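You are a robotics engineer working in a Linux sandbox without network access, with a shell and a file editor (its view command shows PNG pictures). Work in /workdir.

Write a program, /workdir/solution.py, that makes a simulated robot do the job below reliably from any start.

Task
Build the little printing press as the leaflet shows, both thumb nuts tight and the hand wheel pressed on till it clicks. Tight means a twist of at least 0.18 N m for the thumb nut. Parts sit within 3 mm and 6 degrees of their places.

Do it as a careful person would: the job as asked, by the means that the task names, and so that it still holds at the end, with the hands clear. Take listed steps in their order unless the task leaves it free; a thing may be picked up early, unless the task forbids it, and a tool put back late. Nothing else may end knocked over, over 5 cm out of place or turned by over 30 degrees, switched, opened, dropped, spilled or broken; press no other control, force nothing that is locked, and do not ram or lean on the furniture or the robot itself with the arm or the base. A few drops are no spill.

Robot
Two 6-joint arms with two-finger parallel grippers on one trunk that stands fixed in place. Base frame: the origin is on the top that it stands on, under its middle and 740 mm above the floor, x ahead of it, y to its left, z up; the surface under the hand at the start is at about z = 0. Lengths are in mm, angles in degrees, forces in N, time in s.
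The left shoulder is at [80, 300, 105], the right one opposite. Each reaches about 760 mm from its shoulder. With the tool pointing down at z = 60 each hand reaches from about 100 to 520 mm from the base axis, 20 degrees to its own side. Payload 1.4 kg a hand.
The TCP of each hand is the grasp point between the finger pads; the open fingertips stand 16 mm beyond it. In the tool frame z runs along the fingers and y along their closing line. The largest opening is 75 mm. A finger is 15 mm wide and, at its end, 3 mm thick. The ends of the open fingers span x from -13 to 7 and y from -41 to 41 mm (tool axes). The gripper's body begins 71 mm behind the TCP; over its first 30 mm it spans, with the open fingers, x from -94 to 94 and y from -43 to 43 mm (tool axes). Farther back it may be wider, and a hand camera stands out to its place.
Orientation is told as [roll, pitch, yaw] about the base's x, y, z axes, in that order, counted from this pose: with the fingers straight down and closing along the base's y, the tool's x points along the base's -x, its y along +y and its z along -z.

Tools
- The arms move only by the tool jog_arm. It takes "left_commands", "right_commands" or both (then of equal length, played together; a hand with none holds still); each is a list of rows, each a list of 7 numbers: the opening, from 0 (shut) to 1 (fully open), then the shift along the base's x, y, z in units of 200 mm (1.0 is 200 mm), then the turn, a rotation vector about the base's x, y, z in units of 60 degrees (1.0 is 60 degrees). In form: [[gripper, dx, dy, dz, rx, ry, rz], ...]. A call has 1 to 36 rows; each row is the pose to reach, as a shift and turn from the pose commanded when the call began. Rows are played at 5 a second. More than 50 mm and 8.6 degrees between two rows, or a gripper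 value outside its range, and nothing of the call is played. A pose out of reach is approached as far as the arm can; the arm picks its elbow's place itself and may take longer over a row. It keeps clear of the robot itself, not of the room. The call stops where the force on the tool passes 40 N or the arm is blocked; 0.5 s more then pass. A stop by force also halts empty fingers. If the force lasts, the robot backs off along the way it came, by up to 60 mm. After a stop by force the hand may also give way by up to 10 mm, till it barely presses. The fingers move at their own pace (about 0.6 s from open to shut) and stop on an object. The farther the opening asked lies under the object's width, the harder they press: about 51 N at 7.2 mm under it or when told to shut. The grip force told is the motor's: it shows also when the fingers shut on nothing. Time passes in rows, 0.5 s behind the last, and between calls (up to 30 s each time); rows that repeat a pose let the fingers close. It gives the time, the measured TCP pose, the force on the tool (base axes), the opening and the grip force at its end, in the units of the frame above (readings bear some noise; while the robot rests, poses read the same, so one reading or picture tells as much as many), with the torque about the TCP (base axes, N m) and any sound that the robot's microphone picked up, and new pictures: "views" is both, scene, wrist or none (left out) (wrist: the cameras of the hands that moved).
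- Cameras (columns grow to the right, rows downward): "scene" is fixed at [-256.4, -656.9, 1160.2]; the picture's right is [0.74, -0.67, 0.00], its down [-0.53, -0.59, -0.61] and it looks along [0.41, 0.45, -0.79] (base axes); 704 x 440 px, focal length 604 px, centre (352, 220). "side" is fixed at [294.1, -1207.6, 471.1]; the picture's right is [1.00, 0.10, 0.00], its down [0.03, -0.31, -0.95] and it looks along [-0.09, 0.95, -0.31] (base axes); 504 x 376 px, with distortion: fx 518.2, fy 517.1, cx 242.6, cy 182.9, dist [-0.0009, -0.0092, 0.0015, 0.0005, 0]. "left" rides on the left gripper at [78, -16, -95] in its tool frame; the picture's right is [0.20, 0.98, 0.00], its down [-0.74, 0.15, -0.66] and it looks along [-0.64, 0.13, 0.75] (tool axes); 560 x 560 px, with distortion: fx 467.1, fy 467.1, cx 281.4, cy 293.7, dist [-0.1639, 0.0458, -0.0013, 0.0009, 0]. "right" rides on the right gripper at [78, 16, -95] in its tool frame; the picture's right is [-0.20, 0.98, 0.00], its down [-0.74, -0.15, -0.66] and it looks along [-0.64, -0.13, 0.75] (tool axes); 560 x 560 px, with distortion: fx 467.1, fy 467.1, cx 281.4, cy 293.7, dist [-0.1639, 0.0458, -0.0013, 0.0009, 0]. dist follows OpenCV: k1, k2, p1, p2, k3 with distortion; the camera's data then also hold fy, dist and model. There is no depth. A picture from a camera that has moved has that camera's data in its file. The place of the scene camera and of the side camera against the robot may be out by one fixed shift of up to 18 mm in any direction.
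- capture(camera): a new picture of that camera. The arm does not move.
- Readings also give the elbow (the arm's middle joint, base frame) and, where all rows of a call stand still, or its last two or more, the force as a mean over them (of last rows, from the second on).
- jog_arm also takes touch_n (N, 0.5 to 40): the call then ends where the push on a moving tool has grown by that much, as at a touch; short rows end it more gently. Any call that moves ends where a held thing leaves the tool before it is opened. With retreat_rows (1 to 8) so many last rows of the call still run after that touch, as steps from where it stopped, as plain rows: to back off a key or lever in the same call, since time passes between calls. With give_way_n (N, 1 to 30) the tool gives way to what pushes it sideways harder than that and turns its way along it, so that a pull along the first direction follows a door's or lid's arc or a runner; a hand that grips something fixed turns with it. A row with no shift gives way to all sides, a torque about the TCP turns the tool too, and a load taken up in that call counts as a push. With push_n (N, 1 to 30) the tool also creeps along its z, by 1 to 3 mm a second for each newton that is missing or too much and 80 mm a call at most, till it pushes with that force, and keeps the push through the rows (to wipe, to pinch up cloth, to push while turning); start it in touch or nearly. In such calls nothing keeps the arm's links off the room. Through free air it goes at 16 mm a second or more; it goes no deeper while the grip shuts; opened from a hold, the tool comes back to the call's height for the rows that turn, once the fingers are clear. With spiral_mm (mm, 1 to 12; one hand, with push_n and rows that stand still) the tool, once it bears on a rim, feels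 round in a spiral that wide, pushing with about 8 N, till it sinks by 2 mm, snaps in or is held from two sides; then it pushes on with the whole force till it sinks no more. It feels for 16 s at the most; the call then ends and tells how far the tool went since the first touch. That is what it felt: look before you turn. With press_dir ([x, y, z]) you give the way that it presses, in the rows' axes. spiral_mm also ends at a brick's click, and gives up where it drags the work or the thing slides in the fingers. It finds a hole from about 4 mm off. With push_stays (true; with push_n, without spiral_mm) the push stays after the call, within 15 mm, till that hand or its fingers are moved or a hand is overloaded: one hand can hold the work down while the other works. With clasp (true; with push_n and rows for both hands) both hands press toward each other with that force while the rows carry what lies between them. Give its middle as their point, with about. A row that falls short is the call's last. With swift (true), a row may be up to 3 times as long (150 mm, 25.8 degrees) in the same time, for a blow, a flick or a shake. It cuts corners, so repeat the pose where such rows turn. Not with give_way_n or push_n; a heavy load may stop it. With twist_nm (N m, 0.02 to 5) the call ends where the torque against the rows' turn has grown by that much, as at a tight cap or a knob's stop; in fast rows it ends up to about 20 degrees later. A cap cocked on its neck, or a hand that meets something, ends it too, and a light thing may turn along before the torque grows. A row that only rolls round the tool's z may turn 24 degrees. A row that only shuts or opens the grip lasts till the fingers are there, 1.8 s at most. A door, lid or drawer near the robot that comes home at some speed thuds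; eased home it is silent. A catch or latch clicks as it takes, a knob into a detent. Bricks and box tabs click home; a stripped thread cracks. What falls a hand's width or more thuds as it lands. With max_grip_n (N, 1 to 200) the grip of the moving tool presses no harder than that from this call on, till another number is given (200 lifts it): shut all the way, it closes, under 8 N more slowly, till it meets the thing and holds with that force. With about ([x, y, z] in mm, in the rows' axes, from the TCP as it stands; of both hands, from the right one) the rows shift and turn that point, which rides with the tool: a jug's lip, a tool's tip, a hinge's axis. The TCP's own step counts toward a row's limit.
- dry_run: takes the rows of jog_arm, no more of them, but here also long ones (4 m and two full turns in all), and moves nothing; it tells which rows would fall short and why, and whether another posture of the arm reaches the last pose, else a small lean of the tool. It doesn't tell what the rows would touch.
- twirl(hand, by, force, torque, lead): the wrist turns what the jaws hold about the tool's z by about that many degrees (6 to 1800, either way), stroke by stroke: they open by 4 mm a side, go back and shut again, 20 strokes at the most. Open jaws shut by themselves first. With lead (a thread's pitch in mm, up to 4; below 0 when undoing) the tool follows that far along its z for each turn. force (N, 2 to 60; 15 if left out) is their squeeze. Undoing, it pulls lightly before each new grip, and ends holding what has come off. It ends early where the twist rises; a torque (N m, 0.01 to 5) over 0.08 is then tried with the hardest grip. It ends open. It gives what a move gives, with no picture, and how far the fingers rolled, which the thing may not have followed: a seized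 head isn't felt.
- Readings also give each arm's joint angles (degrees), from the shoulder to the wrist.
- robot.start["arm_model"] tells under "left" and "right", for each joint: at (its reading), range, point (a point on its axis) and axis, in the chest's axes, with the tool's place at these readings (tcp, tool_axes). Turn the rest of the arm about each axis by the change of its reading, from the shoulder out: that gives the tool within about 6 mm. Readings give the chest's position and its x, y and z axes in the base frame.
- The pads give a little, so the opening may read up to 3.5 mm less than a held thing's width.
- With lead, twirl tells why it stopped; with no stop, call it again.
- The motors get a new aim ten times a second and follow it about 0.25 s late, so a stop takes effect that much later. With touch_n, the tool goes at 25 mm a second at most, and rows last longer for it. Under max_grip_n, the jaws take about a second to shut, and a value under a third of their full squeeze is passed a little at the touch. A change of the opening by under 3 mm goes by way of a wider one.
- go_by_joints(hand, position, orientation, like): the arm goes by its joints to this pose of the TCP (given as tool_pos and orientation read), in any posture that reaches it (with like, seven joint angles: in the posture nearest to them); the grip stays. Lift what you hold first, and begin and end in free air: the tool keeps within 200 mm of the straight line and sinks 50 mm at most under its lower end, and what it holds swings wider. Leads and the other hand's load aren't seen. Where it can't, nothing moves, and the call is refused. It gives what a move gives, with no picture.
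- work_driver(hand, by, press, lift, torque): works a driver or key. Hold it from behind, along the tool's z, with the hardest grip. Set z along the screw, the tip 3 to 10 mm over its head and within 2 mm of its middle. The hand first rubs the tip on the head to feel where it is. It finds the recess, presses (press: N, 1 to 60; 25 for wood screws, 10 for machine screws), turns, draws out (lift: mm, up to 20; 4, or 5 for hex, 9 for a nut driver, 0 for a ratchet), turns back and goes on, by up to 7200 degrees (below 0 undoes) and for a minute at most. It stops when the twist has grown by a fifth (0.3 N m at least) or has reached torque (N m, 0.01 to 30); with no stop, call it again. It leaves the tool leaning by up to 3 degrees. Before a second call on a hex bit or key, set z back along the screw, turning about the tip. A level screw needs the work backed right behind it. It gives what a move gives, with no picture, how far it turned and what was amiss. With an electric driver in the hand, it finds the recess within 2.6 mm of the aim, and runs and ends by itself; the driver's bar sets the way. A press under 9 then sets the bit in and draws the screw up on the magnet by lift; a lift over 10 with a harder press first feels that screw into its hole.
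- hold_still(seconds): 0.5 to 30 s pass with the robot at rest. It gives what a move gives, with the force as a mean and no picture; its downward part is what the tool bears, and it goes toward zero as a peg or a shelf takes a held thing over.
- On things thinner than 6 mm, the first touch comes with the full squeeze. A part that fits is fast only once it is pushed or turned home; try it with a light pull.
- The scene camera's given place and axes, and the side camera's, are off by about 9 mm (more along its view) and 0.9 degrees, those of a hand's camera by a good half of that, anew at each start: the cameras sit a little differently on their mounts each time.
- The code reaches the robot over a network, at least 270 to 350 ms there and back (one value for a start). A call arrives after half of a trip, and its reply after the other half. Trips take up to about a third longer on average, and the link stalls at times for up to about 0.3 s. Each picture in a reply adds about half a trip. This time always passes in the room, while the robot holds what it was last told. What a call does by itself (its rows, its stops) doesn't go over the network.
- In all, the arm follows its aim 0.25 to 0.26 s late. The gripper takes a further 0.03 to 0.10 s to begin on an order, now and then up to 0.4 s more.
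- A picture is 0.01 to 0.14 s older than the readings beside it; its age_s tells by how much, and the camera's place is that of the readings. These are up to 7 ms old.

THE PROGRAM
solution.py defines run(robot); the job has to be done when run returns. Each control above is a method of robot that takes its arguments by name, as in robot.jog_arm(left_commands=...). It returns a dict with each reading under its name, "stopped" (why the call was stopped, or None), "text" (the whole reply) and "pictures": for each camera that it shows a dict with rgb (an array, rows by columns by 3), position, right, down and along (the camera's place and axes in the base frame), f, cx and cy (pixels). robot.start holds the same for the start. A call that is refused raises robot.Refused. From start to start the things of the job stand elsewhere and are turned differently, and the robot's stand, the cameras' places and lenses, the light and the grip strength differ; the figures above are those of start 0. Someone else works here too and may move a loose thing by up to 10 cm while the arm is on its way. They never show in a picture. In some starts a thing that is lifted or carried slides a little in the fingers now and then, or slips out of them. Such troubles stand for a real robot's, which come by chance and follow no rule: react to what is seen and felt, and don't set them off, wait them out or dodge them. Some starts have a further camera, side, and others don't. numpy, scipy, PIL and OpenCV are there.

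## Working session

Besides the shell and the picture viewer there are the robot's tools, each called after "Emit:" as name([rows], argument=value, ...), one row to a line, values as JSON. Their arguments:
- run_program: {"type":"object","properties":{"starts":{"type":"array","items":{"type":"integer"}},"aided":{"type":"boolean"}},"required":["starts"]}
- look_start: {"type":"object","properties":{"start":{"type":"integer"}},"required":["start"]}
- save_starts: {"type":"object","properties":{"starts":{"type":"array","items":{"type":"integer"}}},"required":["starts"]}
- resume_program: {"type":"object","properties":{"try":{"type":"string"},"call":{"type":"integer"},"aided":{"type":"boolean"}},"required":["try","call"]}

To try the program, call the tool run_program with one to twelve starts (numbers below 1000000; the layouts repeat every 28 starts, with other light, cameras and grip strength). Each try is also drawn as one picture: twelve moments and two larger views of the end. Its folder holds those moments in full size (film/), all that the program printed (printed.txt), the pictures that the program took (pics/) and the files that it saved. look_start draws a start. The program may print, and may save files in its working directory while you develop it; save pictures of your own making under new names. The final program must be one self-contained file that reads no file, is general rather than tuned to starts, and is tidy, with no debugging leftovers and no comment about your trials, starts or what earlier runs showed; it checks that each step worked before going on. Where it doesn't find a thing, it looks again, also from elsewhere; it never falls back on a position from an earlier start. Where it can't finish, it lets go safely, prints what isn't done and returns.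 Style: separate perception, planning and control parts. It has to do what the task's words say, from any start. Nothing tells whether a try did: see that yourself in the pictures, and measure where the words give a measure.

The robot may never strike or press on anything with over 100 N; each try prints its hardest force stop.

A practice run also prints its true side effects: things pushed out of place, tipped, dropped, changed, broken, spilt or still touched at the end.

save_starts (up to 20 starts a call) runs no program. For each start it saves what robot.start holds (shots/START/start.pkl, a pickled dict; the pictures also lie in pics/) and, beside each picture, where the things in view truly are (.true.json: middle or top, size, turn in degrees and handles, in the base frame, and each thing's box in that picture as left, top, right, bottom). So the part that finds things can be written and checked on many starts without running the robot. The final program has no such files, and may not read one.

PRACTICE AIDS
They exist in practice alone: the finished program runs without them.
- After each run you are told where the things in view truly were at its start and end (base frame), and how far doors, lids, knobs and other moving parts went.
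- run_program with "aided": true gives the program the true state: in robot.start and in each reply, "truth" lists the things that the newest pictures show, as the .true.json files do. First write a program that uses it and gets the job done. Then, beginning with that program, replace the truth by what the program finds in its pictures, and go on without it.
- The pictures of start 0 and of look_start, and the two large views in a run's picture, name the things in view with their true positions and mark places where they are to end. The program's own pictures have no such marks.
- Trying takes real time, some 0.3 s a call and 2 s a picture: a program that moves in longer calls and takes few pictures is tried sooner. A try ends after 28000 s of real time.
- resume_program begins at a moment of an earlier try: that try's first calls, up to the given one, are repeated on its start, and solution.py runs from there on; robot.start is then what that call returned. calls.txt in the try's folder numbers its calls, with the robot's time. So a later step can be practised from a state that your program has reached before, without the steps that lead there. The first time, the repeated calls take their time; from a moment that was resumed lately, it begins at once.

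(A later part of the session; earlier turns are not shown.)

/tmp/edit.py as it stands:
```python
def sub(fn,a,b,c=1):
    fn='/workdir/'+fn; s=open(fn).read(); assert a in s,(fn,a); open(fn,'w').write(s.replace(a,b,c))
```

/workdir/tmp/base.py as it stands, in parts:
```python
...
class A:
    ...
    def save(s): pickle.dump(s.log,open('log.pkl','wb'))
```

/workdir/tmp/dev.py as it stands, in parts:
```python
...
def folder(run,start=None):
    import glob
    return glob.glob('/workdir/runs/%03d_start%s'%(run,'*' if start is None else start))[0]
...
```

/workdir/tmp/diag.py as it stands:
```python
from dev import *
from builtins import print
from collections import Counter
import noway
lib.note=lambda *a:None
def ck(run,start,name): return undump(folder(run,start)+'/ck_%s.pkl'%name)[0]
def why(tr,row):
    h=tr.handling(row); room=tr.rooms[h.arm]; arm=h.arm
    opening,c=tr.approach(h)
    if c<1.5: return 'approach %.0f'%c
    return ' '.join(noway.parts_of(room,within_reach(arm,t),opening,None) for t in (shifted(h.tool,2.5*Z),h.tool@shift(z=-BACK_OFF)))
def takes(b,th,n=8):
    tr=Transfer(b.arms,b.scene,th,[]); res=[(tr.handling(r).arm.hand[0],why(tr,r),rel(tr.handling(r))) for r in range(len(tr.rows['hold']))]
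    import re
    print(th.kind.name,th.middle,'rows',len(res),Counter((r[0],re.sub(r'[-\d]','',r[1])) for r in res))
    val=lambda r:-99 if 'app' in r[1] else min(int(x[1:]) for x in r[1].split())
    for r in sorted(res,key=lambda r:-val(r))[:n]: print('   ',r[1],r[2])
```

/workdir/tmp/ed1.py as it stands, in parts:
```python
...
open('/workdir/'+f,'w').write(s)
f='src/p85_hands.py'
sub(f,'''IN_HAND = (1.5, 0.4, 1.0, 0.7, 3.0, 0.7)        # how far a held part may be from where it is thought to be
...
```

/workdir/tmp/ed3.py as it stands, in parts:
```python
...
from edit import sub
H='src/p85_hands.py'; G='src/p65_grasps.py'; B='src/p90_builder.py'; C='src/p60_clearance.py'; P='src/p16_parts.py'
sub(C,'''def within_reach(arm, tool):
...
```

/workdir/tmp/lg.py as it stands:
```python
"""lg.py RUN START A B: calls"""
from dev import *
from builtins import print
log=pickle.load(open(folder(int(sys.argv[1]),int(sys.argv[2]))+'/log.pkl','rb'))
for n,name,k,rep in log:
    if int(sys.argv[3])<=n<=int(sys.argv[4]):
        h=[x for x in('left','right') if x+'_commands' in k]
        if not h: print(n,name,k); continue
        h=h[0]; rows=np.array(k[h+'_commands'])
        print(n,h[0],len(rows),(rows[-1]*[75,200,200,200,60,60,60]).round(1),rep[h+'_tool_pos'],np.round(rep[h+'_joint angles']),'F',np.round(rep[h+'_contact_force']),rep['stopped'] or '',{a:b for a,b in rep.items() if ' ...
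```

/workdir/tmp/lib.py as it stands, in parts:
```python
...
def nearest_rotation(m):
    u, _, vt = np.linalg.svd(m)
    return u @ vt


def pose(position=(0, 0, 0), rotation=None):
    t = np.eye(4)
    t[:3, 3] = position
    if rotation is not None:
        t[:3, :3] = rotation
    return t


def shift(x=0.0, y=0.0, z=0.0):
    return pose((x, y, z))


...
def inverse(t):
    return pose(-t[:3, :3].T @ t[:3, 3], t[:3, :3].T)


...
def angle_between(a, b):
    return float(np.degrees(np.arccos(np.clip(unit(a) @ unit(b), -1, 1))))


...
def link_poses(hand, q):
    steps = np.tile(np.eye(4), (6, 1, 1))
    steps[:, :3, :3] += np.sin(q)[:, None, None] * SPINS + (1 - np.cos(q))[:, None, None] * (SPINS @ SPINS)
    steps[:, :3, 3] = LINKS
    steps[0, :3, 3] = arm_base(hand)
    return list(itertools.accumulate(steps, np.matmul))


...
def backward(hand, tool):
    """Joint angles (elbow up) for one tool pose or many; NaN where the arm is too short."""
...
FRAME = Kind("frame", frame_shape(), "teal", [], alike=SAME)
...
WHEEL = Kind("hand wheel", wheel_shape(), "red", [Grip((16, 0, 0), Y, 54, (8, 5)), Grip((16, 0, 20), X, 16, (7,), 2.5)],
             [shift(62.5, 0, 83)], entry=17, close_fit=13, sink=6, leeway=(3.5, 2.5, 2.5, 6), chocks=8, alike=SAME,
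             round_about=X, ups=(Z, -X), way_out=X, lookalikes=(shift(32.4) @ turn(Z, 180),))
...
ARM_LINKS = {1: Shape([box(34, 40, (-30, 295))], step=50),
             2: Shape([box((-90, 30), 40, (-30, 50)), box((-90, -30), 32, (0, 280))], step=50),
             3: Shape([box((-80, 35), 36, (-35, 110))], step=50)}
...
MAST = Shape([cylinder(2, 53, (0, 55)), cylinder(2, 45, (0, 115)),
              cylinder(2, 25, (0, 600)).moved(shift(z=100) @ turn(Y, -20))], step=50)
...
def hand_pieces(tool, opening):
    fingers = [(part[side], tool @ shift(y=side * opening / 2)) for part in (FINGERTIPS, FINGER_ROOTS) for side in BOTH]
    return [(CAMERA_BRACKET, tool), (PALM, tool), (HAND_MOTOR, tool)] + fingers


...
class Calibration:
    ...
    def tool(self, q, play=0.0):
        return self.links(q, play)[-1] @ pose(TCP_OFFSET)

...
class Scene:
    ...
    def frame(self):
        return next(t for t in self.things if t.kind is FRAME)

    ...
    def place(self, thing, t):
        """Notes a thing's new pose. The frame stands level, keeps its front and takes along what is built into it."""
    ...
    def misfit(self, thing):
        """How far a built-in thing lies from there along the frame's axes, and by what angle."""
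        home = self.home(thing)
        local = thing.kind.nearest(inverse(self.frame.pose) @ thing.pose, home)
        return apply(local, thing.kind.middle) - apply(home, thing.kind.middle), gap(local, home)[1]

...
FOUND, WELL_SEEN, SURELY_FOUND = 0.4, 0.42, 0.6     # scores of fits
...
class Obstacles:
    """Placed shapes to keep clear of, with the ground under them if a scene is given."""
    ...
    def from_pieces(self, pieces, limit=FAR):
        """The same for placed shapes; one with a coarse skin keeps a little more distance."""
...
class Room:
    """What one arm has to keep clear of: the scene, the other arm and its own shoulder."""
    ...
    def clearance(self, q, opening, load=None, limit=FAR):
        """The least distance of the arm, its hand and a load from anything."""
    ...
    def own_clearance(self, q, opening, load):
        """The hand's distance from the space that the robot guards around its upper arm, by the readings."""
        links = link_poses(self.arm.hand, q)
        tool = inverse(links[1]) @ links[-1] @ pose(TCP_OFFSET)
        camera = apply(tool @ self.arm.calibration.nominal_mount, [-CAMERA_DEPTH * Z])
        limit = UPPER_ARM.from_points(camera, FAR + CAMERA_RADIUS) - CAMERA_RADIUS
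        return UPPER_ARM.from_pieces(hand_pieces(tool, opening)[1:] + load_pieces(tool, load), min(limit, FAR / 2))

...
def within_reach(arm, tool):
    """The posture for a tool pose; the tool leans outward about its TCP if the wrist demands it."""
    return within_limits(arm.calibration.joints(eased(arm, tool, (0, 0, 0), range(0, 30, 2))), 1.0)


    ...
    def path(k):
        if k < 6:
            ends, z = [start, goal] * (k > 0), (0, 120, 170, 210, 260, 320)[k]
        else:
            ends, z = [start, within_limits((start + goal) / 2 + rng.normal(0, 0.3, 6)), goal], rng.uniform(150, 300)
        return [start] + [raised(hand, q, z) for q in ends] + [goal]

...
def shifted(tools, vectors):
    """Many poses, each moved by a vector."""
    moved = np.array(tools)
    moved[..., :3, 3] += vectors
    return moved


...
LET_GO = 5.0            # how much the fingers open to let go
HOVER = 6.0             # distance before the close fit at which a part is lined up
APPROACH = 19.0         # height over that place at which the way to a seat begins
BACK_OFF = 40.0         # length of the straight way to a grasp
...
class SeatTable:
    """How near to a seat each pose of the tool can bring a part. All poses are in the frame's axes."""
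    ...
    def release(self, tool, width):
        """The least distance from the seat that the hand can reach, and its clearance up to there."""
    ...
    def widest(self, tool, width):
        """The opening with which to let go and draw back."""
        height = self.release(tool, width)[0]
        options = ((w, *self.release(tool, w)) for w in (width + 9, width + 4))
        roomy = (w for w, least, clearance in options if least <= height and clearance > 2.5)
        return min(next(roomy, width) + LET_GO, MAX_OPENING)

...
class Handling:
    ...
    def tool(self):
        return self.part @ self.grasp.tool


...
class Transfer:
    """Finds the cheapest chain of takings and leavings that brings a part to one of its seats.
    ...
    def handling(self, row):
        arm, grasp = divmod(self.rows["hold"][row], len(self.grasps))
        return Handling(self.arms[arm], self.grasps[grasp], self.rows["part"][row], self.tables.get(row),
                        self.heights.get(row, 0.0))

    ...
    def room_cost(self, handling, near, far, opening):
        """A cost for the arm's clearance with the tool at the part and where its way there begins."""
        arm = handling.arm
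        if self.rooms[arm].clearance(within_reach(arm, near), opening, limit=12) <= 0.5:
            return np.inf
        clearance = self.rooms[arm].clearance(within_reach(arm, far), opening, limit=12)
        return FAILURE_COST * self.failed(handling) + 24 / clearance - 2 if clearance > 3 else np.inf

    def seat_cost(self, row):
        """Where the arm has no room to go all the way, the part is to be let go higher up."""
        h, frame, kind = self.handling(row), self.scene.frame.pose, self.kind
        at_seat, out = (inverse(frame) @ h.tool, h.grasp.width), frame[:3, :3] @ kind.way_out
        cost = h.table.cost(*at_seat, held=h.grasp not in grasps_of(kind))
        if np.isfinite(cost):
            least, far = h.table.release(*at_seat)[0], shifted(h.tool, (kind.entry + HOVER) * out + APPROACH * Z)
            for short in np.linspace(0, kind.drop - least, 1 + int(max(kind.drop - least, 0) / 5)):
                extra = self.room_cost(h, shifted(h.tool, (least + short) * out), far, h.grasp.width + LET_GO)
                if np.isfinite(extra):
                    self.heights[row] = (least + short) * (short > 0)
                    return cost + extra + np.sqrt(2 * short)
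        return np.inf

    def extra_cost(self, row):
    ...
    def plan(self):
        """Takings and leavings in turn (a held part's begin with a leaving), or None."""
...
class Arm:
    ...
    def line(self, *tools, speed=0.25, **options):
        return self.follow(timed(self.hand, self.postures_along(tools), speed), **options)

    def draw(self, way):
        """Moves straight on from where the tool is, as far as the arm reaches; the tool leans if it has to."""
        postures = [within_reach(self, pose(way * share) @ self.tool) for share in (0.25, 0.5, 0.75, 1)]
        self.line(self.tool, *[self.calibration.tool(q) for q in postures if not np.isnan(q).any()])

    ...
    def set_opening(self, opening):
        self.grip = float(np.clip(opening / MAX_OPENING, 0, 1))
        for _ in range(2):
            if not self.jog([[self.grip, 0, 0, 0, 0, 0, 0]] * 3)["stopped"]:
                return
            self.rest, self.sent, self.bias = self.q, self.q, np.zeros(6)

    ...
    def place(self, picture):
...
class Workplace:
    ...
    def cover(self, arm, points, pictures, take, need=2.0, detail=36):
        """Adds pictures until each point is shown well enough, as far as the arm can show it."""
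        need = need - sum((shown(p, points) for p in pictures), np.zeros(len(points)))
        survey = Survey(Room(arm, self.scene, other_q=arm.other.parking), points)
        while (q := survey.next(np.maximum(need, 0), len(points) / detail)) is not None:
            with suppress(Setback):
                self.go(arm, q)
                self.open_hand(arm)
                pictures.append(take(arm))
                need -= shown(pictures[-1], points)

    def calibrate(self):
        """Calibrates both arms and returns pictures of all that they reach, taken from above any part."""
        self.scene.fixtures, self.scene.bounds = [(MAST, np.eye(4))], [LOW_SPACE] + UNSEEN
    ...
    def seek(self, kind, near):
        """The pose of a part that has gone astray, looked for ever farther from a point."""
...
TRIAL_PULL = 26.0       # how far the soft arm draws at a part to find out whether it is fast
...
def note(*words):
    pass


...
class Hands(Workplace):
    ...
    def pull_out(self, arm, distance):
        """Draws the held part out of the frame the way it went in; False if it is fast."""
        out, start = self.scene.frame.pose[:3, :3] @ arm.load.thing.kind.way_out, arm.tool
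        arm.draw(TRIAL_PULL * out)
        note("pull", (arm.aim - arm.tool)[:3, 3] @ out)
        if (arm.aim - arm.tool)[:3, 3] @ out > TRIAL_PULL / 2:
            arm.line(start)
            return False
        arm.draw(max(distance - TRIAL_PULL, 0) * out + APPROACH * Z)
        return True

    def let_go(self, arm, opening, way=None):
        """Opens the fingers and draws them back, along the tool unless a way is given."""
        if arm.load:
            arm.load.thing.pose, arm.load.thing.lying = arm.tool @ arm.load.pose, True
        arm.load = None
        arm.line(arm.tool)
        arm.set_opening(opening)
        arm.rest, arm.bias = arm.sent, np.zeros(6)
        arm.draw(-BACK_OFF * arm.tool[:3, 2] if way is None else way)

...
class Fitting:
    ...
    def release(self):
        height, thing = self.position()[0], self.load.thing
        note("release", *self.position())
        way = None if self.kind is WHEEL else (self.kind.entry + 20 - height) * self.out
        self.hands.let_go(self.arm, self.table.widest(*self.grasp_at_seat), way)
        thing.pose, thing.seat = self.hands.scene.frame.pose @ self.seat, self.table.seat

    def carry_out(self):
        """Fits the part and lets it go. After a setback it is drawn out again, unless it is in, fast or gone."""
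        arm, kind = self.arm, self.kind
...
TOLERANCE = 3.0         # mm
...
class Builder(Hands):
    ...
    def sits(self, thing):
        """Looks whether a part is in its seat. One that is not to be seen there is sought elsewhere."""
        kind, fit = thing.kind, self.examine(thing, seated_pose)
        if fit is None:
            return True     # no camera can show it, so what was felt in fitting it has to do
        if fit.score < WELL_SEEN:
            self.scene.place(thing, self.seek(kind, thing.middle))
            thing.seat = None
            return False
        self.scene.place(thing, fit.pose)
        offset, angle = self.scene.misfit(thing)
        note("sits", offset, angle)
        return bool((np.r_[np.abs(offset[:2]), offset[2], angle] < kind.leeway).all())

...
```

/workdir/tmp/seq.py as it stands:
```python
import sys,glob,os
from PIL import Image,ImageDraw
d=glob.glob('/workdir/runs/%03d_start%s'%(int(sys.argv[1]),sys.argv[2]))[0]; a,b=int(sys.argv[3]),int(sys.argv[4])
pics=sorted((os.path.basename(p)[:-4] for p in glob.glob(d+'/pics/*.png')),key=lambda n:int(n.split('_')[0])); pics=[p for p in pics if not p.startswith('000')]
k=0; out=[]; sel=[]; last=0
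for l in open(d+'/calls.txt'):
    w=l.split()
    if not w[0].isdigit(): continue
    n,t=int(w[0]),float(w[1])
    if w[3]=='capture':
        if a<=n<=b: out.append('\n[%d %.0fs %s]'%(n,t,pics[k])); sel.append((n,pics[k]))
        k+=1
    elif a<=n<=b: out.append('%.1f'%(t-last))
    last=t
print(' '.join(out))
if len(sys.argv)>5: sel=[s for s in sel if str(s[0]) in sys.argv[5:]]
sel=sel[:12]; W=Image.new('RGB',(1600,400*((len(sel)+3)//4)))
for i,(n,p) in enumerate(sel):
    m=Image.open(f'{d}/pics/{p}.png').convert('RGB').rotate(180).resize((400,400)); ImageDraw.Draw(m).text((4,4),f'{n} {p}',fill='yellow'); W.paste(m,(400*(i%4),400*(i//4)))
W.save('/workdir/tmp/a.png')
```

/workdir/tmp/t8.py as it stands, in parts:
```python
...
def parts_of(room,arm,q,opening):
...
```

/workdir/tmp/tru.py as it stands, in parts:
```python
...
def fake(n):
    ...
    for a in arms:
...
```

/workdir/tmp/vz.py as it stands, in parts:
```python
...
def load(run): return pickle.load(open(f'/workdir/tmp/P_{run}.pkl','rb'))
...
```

View /workdir/tmp/a.png

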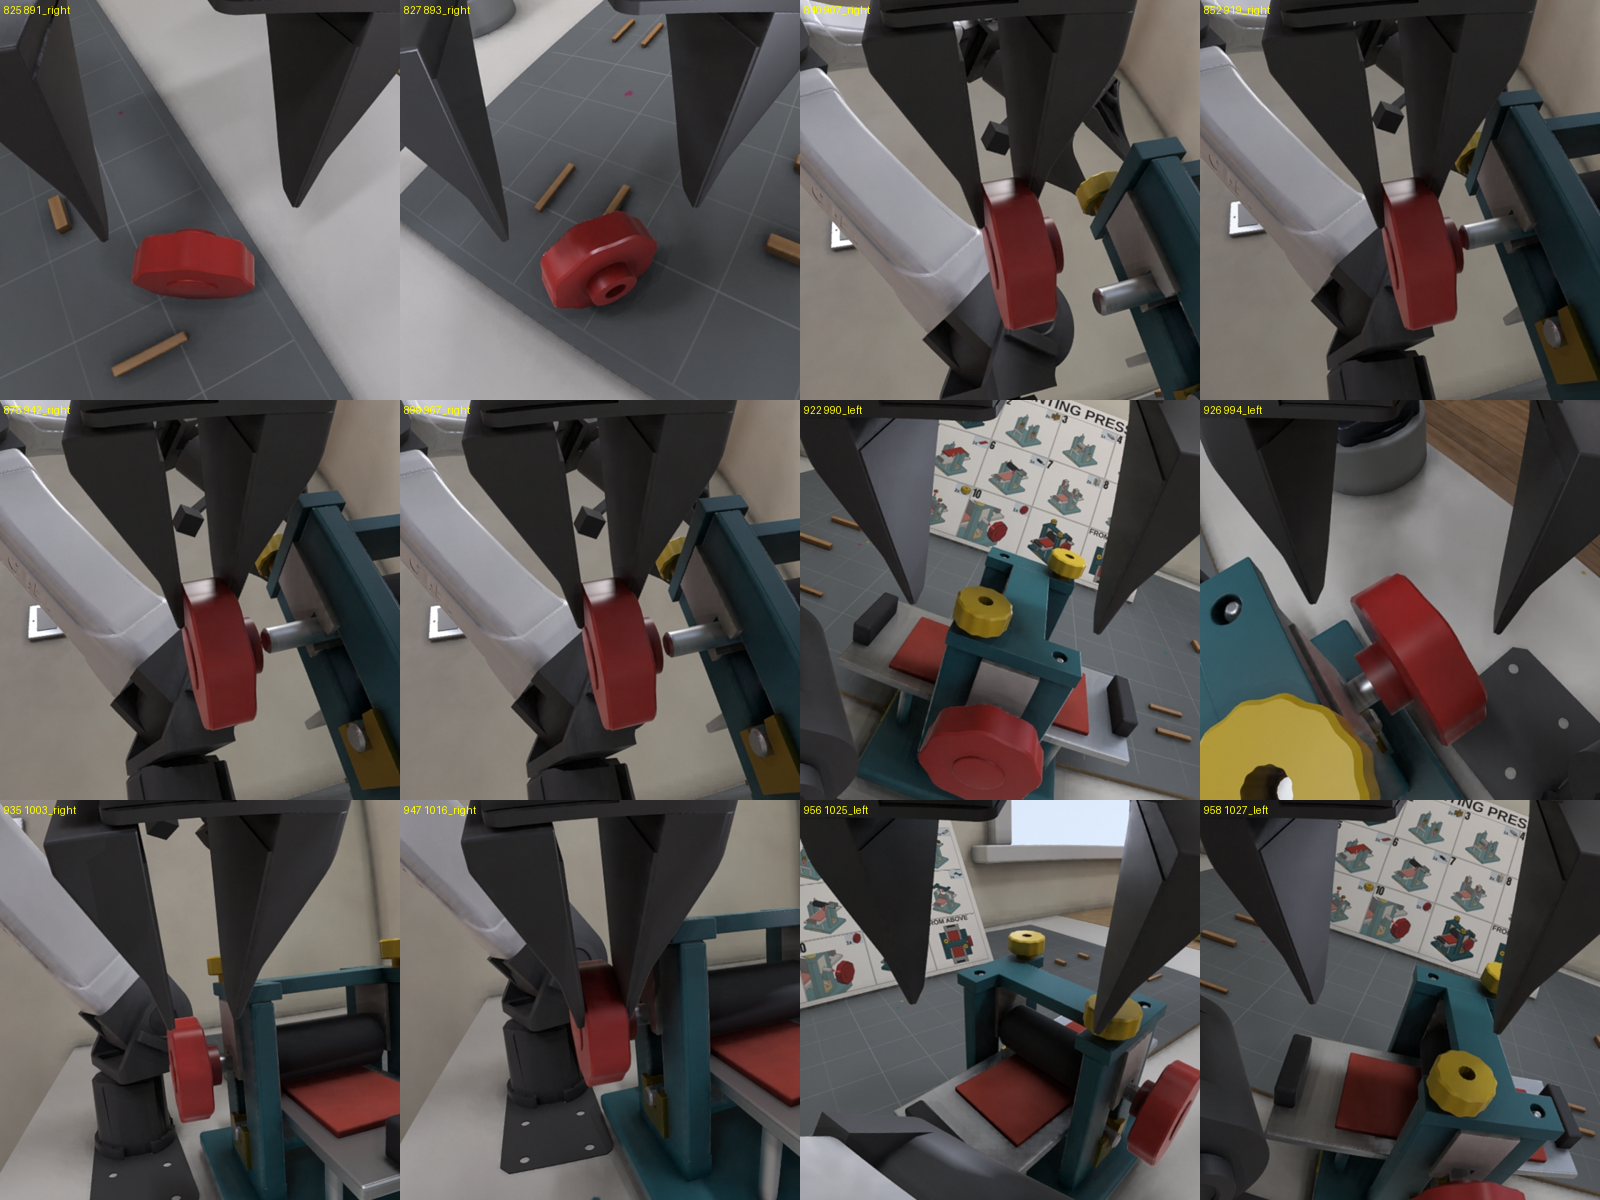

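```bash
cd /workdir && export OMP_NUM_THREADS=1 && cat src/p50_scene.py | sed -n 5,94p; cat > tmp/s3.py <<'E'
import sys,json,glob; sys.path.insert(0,'/workdir/tmp')
from diag import *
def campose(fn):
    d=json.load(open(fn)); return pose(d['position'],nearest_rotation(np.array([d['right'],d['down'],d['along']]).T))
arms,sc=fake(0); A={a.hand:a for a in arms}
def tool_of(run,start,name):
    h=name.split('_')[1]; t=campose(folder(run,start)+'/pics/%s.json'%name)@inverse(A[h].calibration.nominal_mount); return h,t
if __name__=='__main__':
  for st,names in ((283,['911_left','914_left','921_left','936_left','945_left','960_left','973_left','980_left']),(296,['907_right','919_right','1003_right','1016_right'])):
    for n in names:
        h,t=tool_of(41,st,n); q=backward(h,t); room=Room(A[h],sc); L=link_poses(h,q)
        mast=Obstacles([(MAST,np.eye(4))]).from_pieces(hand_pieces(t,20)+[(ARM_LINKS[k],L[k]) for k in ARM_LINKS],100)
        print(st,n,t[:3,3].round(),'lean %.0f'%angle_between(t[:3,2],-Z),np.degrees(q).round(),'own %.1f'%room.own_clearance(q,30,None),'mast %.0f'%mast)
E
python3 tmp/s3.py; grep -c 'met something' runs/03[2-8]*/dev.txt | grep -v ':0'; grep -h -B3 '!! the fingers have met' runs/03[2-8]*/dev.txt | cut -c1-190 | head -30
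```

```text
@dataclass(eq=False)
class Thing:
    """One part, where it was last seen, whether it is thought to lie there, and the seat that it was put in."""
    kind: Kind
    pose: np.ndarray
    lying: bool = True
    seat: np.ndarray = None

    @property
    def middle(self):
        return apply(self.pose, self.kind.middle)


class Scene:
    """The parts, the fixtures around them, the arms' feet, and the bounds of the space that the arms may use."""

    def __init__(self):
        self.things, self.fixtures, self.bounds, self.feet = [], [], [], []
        self.rests, self.wood = [], np.zeros((0, 2))     # where parts lay on strips, and where bare strips show
        self.board = np.array([[-np.inf] * 2, [np.inf] * 2])

    @property
    def frame(self):
        return next(t for t in self.things if t.kind is FRAME)

    def built(self):
        return [t for t in self.things if t.seat is not None]

    def loose(self):
        return [t for t in self.things if t.seat is None and t.kind is not FRAME]

    def neighbours(self, thing):
        """The loose things near a thing, the nearest first."""
        others = [t for t in self.loose() if t.lying and t is not thing]
        gaps = [Obstacles([(thing.kind.shape, thing.pose)]).from_pieces([(t.kind.shape, t.pose)], 120) for t in others]
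        return [others[k] for k in np.argsort(gaps) if gaps[k] < 100]

    def missing(self):
        return list((Counter(STOCK) - Counter(t.kind for t in self.things)).elements())

    def place(self, thing, t):
        """Notes a thing's new pose. The frame stands level, keeps its front and takes along what is built into it."""
        if thing.kind is FRAME:
            yaw = heading(thing.pose) + wrap(heading(t) - heading(thing.pose), 180)
            t = shift(*apply(t, FRAME.middle)[:2], BOARD_TOP) @ turn(Z, yaw) @ shift(*-FRAME.middle[:2])
            for part in self.built():
                part.pose = t @ inverse(thing.pose) @ part.pose
            thing.pose = t
        else:
            thing.pose = thing.kind.nearest(t, thing.pose)

    def home(self, thing):
        """Where in the frame a built-in thing belongs; it follows a part that bears it half way."""
        return pose(sum((self.misfit(t)[0] * (0.5, 0.5, 0) for t in self.beneath(thing)), np.zeros(3))) @ thing.seat

    def misfit(self, thing):
        """How far a built-in thing lies from there along the frame's axes, and by what angle."""
        home = self.home(thing)
        local = thing.kind.nearest(inverse(self.frame.pose) @ thing.pose, home)
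        return apply(local, thing.kind.middle) - apply(home, thing.kind.middle), gap(local, home)[1]

    def inside_board(self, points):
        """How far points lie within the board's edge (below 0 outside)."""
        xy = np.asarray(points)[..., :2]
        return np.minimum(xy - self.board[0], self.board[1] - xy).min(-1)

    def ground(self, points):
        return np.where(self.inside_board(points) > 0, BOARD_TOP, 0.0)

    def beneath(self, thing):
        return [t for t in self.built() if thing.seat is not None and t.kind is thing.kind.lies_on]

    def floor_at(self, thing):
        """The level of the ground at a thing, or of its chocks, or a little over the bed if it lies in the press."""
        if thing.kind.slides and thing.seat is not None:
            return BOARD_TOP + PAD.seats[0][2, 3] + (0.8 if thing.kind is PAD else 2.5)
        resting = any(kind is thing.kind and gap(t, thing.pose)[0] < 10 for kind, t in self.rests)
        return self.ground(thing.middle) + resting * thing.kind.chocks

    def on_wood(self, points):
        return cKDTree(self.wood).query(points[..., :2])[0] < 4

    def cast_on(self, pictures, without=()):
        """Notes in each picture what may hide other things in it."""
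        for picture in pictures:
            pieces = [(shape, t, 0.0) for shape, t in self.obstacles(without) if picture.meets(shape, t)]
            picture.occluders = picture.robot + pieces

    def obstacles(self, without=()):
        return self.fixtures + [(t.kind.shape, t.pose) for t in self.things if t.lying and t not in without]
283 911_left [221. 197. 113.] lean 27 [-32. -35. 133.  55.   3.   7.] own 8.7 mast 100
283 914_left [221. 198.  90.] lean 26 [-32. -34. 138.  51.   3.   8.] own -3.2 mast 100
283 921_left [224. 195.  91.] lean 28 [-32. -35. 138.  49.   2.   7.] own -2.6 mast 100
283 936_left [220. 198. 109.] lean 31 [-16. -31. 133.  57.  22.  15.] own 7.4 mast 100
283 945_left [220. 195.  89.] lean 31 [-17. -31. 137.  51.  22.  14.] own -1.7 mast 100
283 960_left [219. 198. 108.] lean 32 [-16. -32. 134.  56.  23.  15.] own 5.6 mast 100
283 973_left [220. 197. 107.] lean 27 [-32. -35. 134.  54.   3.   8.] own 4.2 mast 100
283 980_left [224. 194.  90.] lean 27 [-32. -34. 138.  49.   3.   7.] own -1.5 mast 100
296 907_right [ 62. 186. 155.] lean 86 [ 90.   6. 135. -47.   1.   1.] own 15.0 mast 1
296 919_right [ 66. 186. 128.] lean 86 [ 89.  10. 137. -53.   0.   1.] own 15.0 mast 1
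296 1003_right [ 81. 150. 150.] lean 49 [ 88.   6. 103.  22.   1.  -0.] own 15.0 mast 6
296 1016_right [ 79. 165. 126.] lean 41 [87. 15. 94. 30. -2. -2.] own 15.0 mast 4
runs/032_start169/dev.txt:1
runs/032_start188/dev.txt:2
[975 289/2849s]  p190 examine felt pad 2 0.0 0 [ 2.3  4.1 -7.3 -1.9  1.8  1.1]
[975 333/2894s]  p190 nudge r tcp[225.  46.  69.] lean46 w56 q[ 67.   0. 130.  -0. -14. -19.] g[-0. 66. 13.]
[979 333/2913s]  p191 pregrasp 0.0 0 [ 0.  0.  0.  0. -0.  0.]
[985 333/2928s]   !! the fingers have met something on their way
--
[292 122/948s]  p83 examine black roller 2 0.75 431 [-0.3  0.1  0.2 -0.5  0.8  0. ]
[292 123/950s]  p83 plan ['l tcp[247. -89.  31.] lean8 w32 q[-66.  45.  62.  70.   5.  27.] g[-10.   0.   9.]', 'l tcp[201.  81.  98.] lean7 w32 q[-54.   2. 107.  71.  -6. -61.] g[-10.   0. 
[296 123/960s]  p84 pregrasp 0.7 228 [-0.1 -0.2  0.   0.4 -0.1  0. ]
[303 123/964s]   !! the fingers have met something on their way
```

```bash
cd /workdir && for s in 288 304; do echo "== $s"; python3 tmp/seq.py 41 $s 380 560 | cut -c1-110 | sed 's/_right/r/; s/_left/l/; s/ [0-9]*s / /' | tr '\n' ' '; echo; done; python3 tmp/lg.py 32 188 296 304 | cut -c1-220
```

```text
== 288
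1.1 1.1 1.2 1.1  [384 431l] 2.5 1.1 1.0 2.1 1.9 1.6 3.1 4.5 1.7  [394 442l] 3.5  [396 444l] 3.9  [398 446l] 4.6  [400 448l] 3.1 4.5  [403 451l] 2.6 1.2 1.4 2.0 1.1 1.6 2.8 1.7  [412 460l] 8.2  [414 462l] 2.4 1.5 1.1  [418 467l] 2.3 2.1 2.5 2.8 2.0 1.7 3.1 3.7 1.7  [428 477l] 3.4  [430 479l] 7.0 3.2  [433 482l] 4.5  [435 484l] 7.2  [437 486l] 4.6 3.5  [440 490l] 2.5 1.1 2.1 1.1 1.0 1.1 1.6 2.7  [449 499l] 8.5 3.4  [452 502l] 2.3 1.3 1.2 1.1  [457 507l] 2.3 2.1 2.1 2.6 2.7 1.9 1.6 3.1 2.1 1.7  [468 519l] 3.3  [470 521l] 4.0  [472 523l] 4.0  [474 525l] 3.9  [476 527l] 4.3  [478 529l] 6.6 2.2 4.6  [482 533r] 3.1  [484 535r] 2.1 5.6 5.8  [488 539l] 2.5 1.3 1.5 1.2 1.3 2.1 1.3 1.3 1.3 1.5 2.0 1.4 2.7 6.6 2.2 1.7  [505 557l] 3.5  [507 559l] 3.8 4.6  [510 562r] 3.2  [512 564r] 1.9 5.7 5.8  [516 569l] 2.6 1.2 1.1 1.9 2.1 1.5 1.5 1.4 1.3 1.8 1.6 2.9 1.7  [530 583l] 5.9  [532 585l] 2.4 1.2 1.3  [536 589l] 2.3 2.1 2.1 2.8 2.9 2.1 1.6 2.7 6.3 1.7  [547 600l] 3.1  [549 603l] 8.2 3.5  [552 606l] 7.4  [554 608l] 2.4 2.4  [557 611l] 2.3 1.4 2.1 
== 304
 [380 430l] 8.5 4.6  [383 433l] 2.3 1.2 1.0 1.0 1.0  [389 439l] 2.7 1.2 1.0 1.0 1.0  [395 446l] 2.1 1.3 1.2 1.0 1.0 2.0 1.8 1.9 3.1 3.8 1.6  [407 458l] 6.5 2.6  [410 461l] 7.6  [412 463l] 4.7  [414 465l] 2.3 6.4  [417 469l] 2.4 1.2 2.0 1.0 1.0 1.2 1.0 1.6 2.6  [427 479l] 5.0  [429 481l] 2.3 1.2 1.2 1.2  [434 486l] 2.3 2.4 3.0 1.8 1.6 3.0 4.5 1.8  [443 496l] 3.8  [445 498l] 7.1 5.4  [448 501l] 5.1  [450 503l] 2.5 4.9  [453 506l] 2.4 1.2 2.0 1.0 1.6 2.6 1.6  [461 514l] 4.3  [463 516l] 2.3 1.0 1.0 1.0 1.0  [469 523l] 2.2 2.4 2.6 1.8 1.6 3.1 3.8 1.8  [478 532l] 6.4 2.8  [481 535l] 4.0  [483 537l] 3.7  [485 539l] 3.5  [487 541l] 4.2  [489 543l] 5.7 4.5  [492 547r] 3.0  [494 549r] 2.0 5.9 5.7  [498 553l] 2.4 1.2 1.6 1.2 1.4 1.8 1.4 2.6 5.5 1.6  [509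 564l] 3.1  [511 566l] 6.5 4.5  [514 570r] 3.0  [516 572r] 1.9 6.0 5.7  [520 576l] 2.4 1.2 1.0 1.6 1.2 2.0 1.4 1.0 1.2 1.0 1.6 2.6 1.7  [534 590l] 5.2  [536 592l] 2.3 1.2 1.0 1.0  [541 597l] 2.3 2.0 2.0 2.0 2.6 2.4 2.0 1.6 2.6 4.9 1.6  [553 610l] 3.1  [555 612l] 7.5 4.2  [558 615r] 3.8  [560 617r] 
296 capture {'camera': 'left'}
297 l 7 [ 50.   -0.5  -4.5 -21.4   0.1  -0.   -0. ] [246.4, -90.5, 56.1] [ 66.  44.   0.  59.  74.  86. -27.] F [-1.  0. -0.]  
298 l 3 [50.  -1.6 -0.6 -2.7  0.2  0.3 -0.1] [244.7, -90.8, 52.6] [ 66.  44.   0.  59.  73.  86. -27.] F [ 2. -4.  2.]  
299 l 6 [ 50.   -0.5  -2.6 -17.8  -0.   -0.   -0. ] [245.6, -94.5, 34.1] [ 66.  46.   0.  61.  70.  86. -27.] F [ 1. -2.  1.]  
300 l 2 [50.  -1.3  0.5  0.8 -0.1  0.1 -0. ] [244.1, -94.2, 33.8] [ 66.  46.   0.  61.  70.  86. -27.] F [ 1. -0.  1.]  
301 l 1 [50.  -0.   0.2  0.8 -0.1  0.   0. ] [243.7, -94.6, 33.9] [ 66.  46.   0.  61.  70.  86. -27.] F [ 1. -2.  1.]  
302 l 1 [50.   0.2  0.4  0.7 -0.1  0.   0. ] [242.9, -92.1, 30.8] [ 66.  46.   0.  62.  70.  85. -27.] F [ 1. -3. -0.]  
303 l 3 [50.   0.7 -1.1  2.6 -0.3 -0.2 -0. ] [242.7, -92.4, 31.6] [ 66.  45.   0.  62.  70.  85. -27.] F [-0. -2. -0.]  
304 l 5 [50.  -1.2  1.8 -3.5  0.4  0.3  0. ] [242.2, -92.0, 32.6] [ 66.  45.   0.  62.  69.  85. -27.] F [-1.  2. -1.]  
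```

```bash
cd /workdir && export OMP_NUM_THREADS=1 && python3 tmp/seq.py 41 288 480 532 484 488 505 516 >/dev/null; cp tmp/a.png tmp/a1.png; python3 tmp/seq.py 41 304 490 535 494 498 509 520 > /dev/null; python3 - <<'E'
from PIL import Image
a,b=Image.open('/workdir/tmp/a1.png'),Image.open('/workdir/tmp/a.png'); W=Image.new('RGB',(1600,800)); W.paste(a,(0,0)); W.paste(b,(0,400)); W.save('/workdir/tmp/a.png')
import sys; sys.path.insert(0,'/workdir/tmp')
from s3 import *
for st,n in ((288,'539_left'),(288,'569_left'),(288,'583_left'),(304,'553_left'),(304,'576_left'),(304,'590_left')):
    h,t=tool_of(41,st,n); print(st,n,t[:3,3].round(),'lean %.0f'%angle_between(t[:3,2],-Z),np.degrees(backward(h,t)).round())
E
```

```text
288 539_left [ 460. -153.   70.] lean 48 [-42.  56.  44.  43.  32.  37.]
288 569_left [ 461. -156.   66.] lean 48 [-42.  57.  42.  44.  32.  37.]
288 583_left [ 460. -184.   89.] lean 51 [-45.  59.  36.  42.  31.  35.]
304 553_left [ 448. -134.   73.] lean 42 [-43.  53.  44.  49.  28.  38.]
304 576_left [ 447. -135.   67.] lean 41 [-43.  54.  44.  49.  27.  37.]
304 590_left [ 449. -158.   78.] lean 42 [-45.  61.  29.  56.  27.  36.]
```

View /workdir/tmp/a.png

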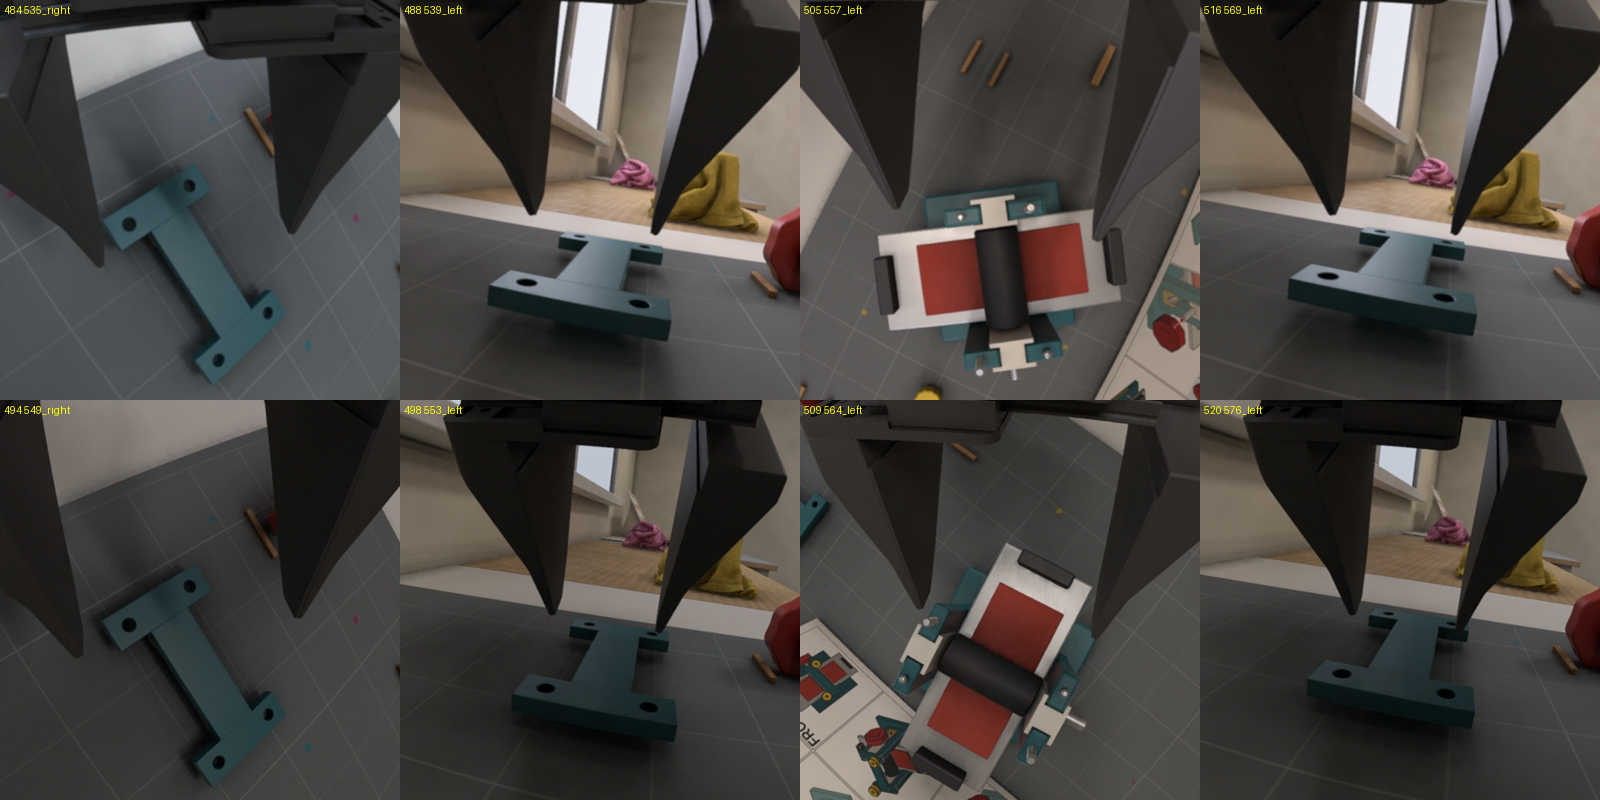

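```bash
cd /workdir && export OMP_NUM_THREADS=1 && cp -r src tmp/src_041 && cp tmp/lib.py tmp/lib_041.py && cat > tmp/s4.py <<'E'
import sys; sys.path.insert(0,'/workdir/tmp')
from diag import *
for n in range(int(sys.argv[1]),28,2):
    arms,sc=fake(n); filled=[]; cnt=Counter()
    if not any(t.kind is WHEEL for t in sc.things): continue
    for t in sc.things:
        if t.kind not in (FRAME,WHEEL): t.seat=t.kind.seats[cnt[t.kind]]; cnt[t.kind]+=1; t.pose=sc.frame.pose@t.seat; filled.append((t.kind,t.seat))
    w=[t for t in sc.things if t.kind is WHEEL][0]; t0=time.time()
    tr=Transfer(arms,sc,w,[SeatTable(WHEEL,WHEEL.seats[0],filled)]); c=tr.plan()
    if not c: print(n,'NONE'); continue
    h=c[-1]; out=sc.frame.pose[:3,0]; room=tr.rooms[h.arm]
    ps=[h.tool,shifted(h.tool,23*out),shifted(h.tool,23*out+19*Z),h.tool@shift(z=-40)]
    print('%2d'%n,len(c),h.arm.hand[0],'w%d lean%.0f'%(h.grasp.width,angle_between(h.tool[:3,2],-Z)),[noway.parts_of(room,within_reach(h.arm,t),h.grasp.width+5,None) for t in ps],'%.0fs'%(time.time()-t0))
E
(python3 tmp/s4.py 0 > tmp/o1 & python3 tmp/s4.py 1 > tmp/o2; wait); sort -n tmp/o1 tmp/o2 | tr -d "',"> tmp/before.txt
python3 - <<'E'
import sys; sys.path.insert(0,'tmp')
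from edit import sub
sub('src/p85_hands.py','''        self.hands.let_go(self.arm, self.table.widest(*self.grasp_at_seat), way)
        thing.pose, thing.seat = self.hands.scene.frame.pose @ self.seat, self.table.seat
''','''        try:
            self.hands.let_go(self.arm, self.table.widest(*self.grasp_at_seat), way)
        finally:
            thing.pose, thing.seat = self.hands.scene.frame.pose @ self.seat, self.table.seat
''')
sub('src/p85_hands.py','''        arm.load = None
        arm.line(arm.tool)
        arm.set_opening(opening)
''','''        arm.load = None
        with suppress(Setback):
            arm.line(arm.tool)
        arm.set_opening(opening)
''')
sub('src/p85_hands.py','''        arm.draw(TRIAL_PULL * out)
        note("pull", (arm.aim - arm.tool)[:3, 3] @ out)
        if (arm.aim - arm.tool)[:3, 3] @ out > TRIAL_PULL / 2:
            arm.line(start)
            return False
''','''        with suppress(Setback):
            arm.draw(TRIAL_PULL * out)
        note("pull", (arm.tool - start)[:3, 3] @ out)
        if (arm.tool - start)[:3, 3] @ out < TRIAL_PULL / 2:
            with suppress(Setback):
                arm.line(start)
            return False
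''')
sub('src/p90_builder.py','''        if fit.score < WELL_SEEN:
            self.scene.place(thing, self.seek(kind, thing.middle))
            thing.seat = None
            return False
        self.scene.place(thing, fit.pose)
        offset, angle = self.scene.misfit(thing)
''','''        seen = fit.score >= WELL_SEEN
        self.scene.place(thing, fit.pose if seen else self.seek(kind, thing.middle))
        offset, angle = self.scene.misfit(thing)
        if not seen and np.linalg.norm(offset) > 3 * TOLERANCE:
            thing.seat = None
            return False
''')
sub('src/p65_grasps.py','''            least, far = h.table.release(*at_seat)[0], shifted(h.tool, (kind.entry + HOVER) * out + APPROACH * Z)
            for short in np.linspace(0, kind.drop - least, 1 + int(max(kind.drop - least, 0) / 5)):
                extra = self.room_cost(h, shifted(h.tool, (least + short) * out), far, h.grasp.width + LET_GO)
                if np.isfinite(extra):
                    self.heights[row] = (least + short) * (short > 0)
                    return cost + extra + np.sqrt(2 * short)
        return np.inf
''','''            least, lined_up = h.table.release(*at_seat)[0], shifted(h.tool, (kind.entry + HOVER) * out)
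            far, opening = shifted(lined_up, APPROACH * Z), h.grasp.width + LET_GO
            for short in np.linspace(0, kind.drop - least, 1 + int(max(kind.drop - least, 0) / 5)):
                extra = self.room_cost(h, shifted(h.tool, (least + short) * out), far, opening)
                if np.isfinite(extra):
                    self.heights[row] = (least + short) * (short > 0)
                    return cost + extra + np.sqrt(2 * short) + self.sideways_cost(h, lined_up, opening)
        return np.inf

    def sideways_cost(self, handling, lined_up, opening):
        """For the wheel, which goes on from the side: a cost for scant room to line it up and to draw back from it."""
        arm, tools = handling.arm, [lined_up, handling.tool @ shift(z=-BACK_OFF / 2)] * (self.kind is WHEEL)
        return sum(0.6 * (5 - self.rooms[arm].clearance(within_reach(arm, t), opening, limit=5)) for t in tools)
''')
E
python3 build.py; (python3 tmp/s4.py 0 > tmp/o1 & python3 tmp/s4.py 1 > tmp/o2; wait); sort -n tmp/o1 tmp/o2 | tr -d "'," > tmp/after.txt; paste tmp/before.txt tmp/after.txt
```

```text
 0 2 r w54 lean7 [h16 h24 h26 h19] 0s	 0 2 r w54 lean7 [h16 h24 h26 h19] 0s
 1 2 r w54 lean15 [h12 h24 h22 h12] 0s	 1 2 r w54 lean15 [h12 h24 h22 h12] 0s
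 2 2 l w16 lean0 [h3 h10 h22 h11] 0s	 2 2 l w16 lean0 [h3 h10 h22 h11] 0s
 3 4 l w54 lean30 [h2 s-15 h13 h24] 0s	 3 4 l w54 lean27 [h2 h12 h20 h19] 0s
 4 4 l w54 lean8 [h7 h13 h26 h6] 0s	 4 4 l w54 lean8 [h7 h13 h26 h6] 0s
 5 4 l w54 lean0 [h14 h24 h26 h13] 0s	 5 4 l w54 lean0 [h14 h24 h26 h13] 0s
 6 4 l w16 lean37 [h3 h9 h9 h8] 1s	 6 4 l w16 lean37 [h3 h9 h9 h8] 1s
 7 2 r w16 lean68 [h3 h10 h17 h16] 0s	 7 2 r w16 lean68 [h3 h10 h17 h16] 0s
 8 2 r w54 lean21 [h15 h25 h22 h25] 0s	 8 2 r w54 lean21 [h15 h25 h22 h25] 0s
 9 2 l w54 lean8 [h7 h13 h26 h6] 0s	 9 2 l w54 lean8 [h7 h13 h26 h6] 0s
10 2 r w54 lean15 [h12 h25 h22 h12] 0s	10 2 r w54 lean15 [h12 h25 h22 h12] 0s
11 4 l w54 lean8 [h7 h13 h26 h6] 0s	11 4 l w54 lean8 [h7 h13 h26 h6] 0s
12 2 r w54 lean15 [h16 o21 o21 o21] 0s	12 2 r w54 lean15 [h16 o21 o21 o21] 0s
13 4 l w54 lean0 [h14 h25 h26 h13] 0s	13 4 l w54 lean0 [h14 h25 h26 h13] 0s
14 2 r w54 lean21 [h15 h25 h22 h25] 0s	14 2 r w54 lean21 [h15 h25 h22 h25] 0s
15 4 l w54 lean8 [h7 h13 h26 h6] 0s	15 4 l w54 lean8 [h7 h13 h26 h6] 0s
16 4 l w54 lean8 [s2 s-1 s8 h7] 1s	16 4 l w16 lean8 [h2 h10 h24 h11] 1s
17 2 r w54 lean27 [h2 h14 h20 h19] 0s	17 2 r w54 lean27 [h2 h14 h20 h19] 0s
18 2 r w54 lean27 [h2 h14 h20 h19] 0s	18 2 r w54 lean27 [h2 h14 h20 h19] 0s
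19 4 l w16 lean22 [h2 h11 h21 h9] 0s	19 4 l w16 lean22 [h2 h11 h21 h9] 0s
20 2 r w54 lean8 [h7 h13 j24 h5] 0s	20 2 r w54 lean8 [h7 h13 j24 h5] 0s
21 2 r w54 lean22 [h16 h25 h26 h27] 0s	21 2 r w54 lean22 [h16 h25 h26 h27] 0s
22 2 r w54 lean27 [h2 h14 h20 h19] 0s	22 2 r w54 lean27 [h2 h14 h20 h19] 0s
23 4 l w54 lean17 [h5 h8 h16 h5] 0s	23 4 l w54 lean17 [h5 h8 h16 h5] 0s
24 4 l w54 lean7 [h16 h24 h26 h19] 0s	24 4 l w54 lean7 [h16 h24 h26 h19] 0s
25 2 r w54 lean7 [h16 h24 h26 h21] 0s	25 2 r w54 lean7 [h16 h24 h26 h21] 0s
26 2 r w54 lean17 [h16 h23 h22 h21] 0s	26 2 r w54 lean17 [h16 h23 h22 h21] 0s
27 4 l w54 lean0 [h14 h24 h26 h13] 0s	27 4 l w54 lean0 [h14 h24 h26 h13] 0s
```

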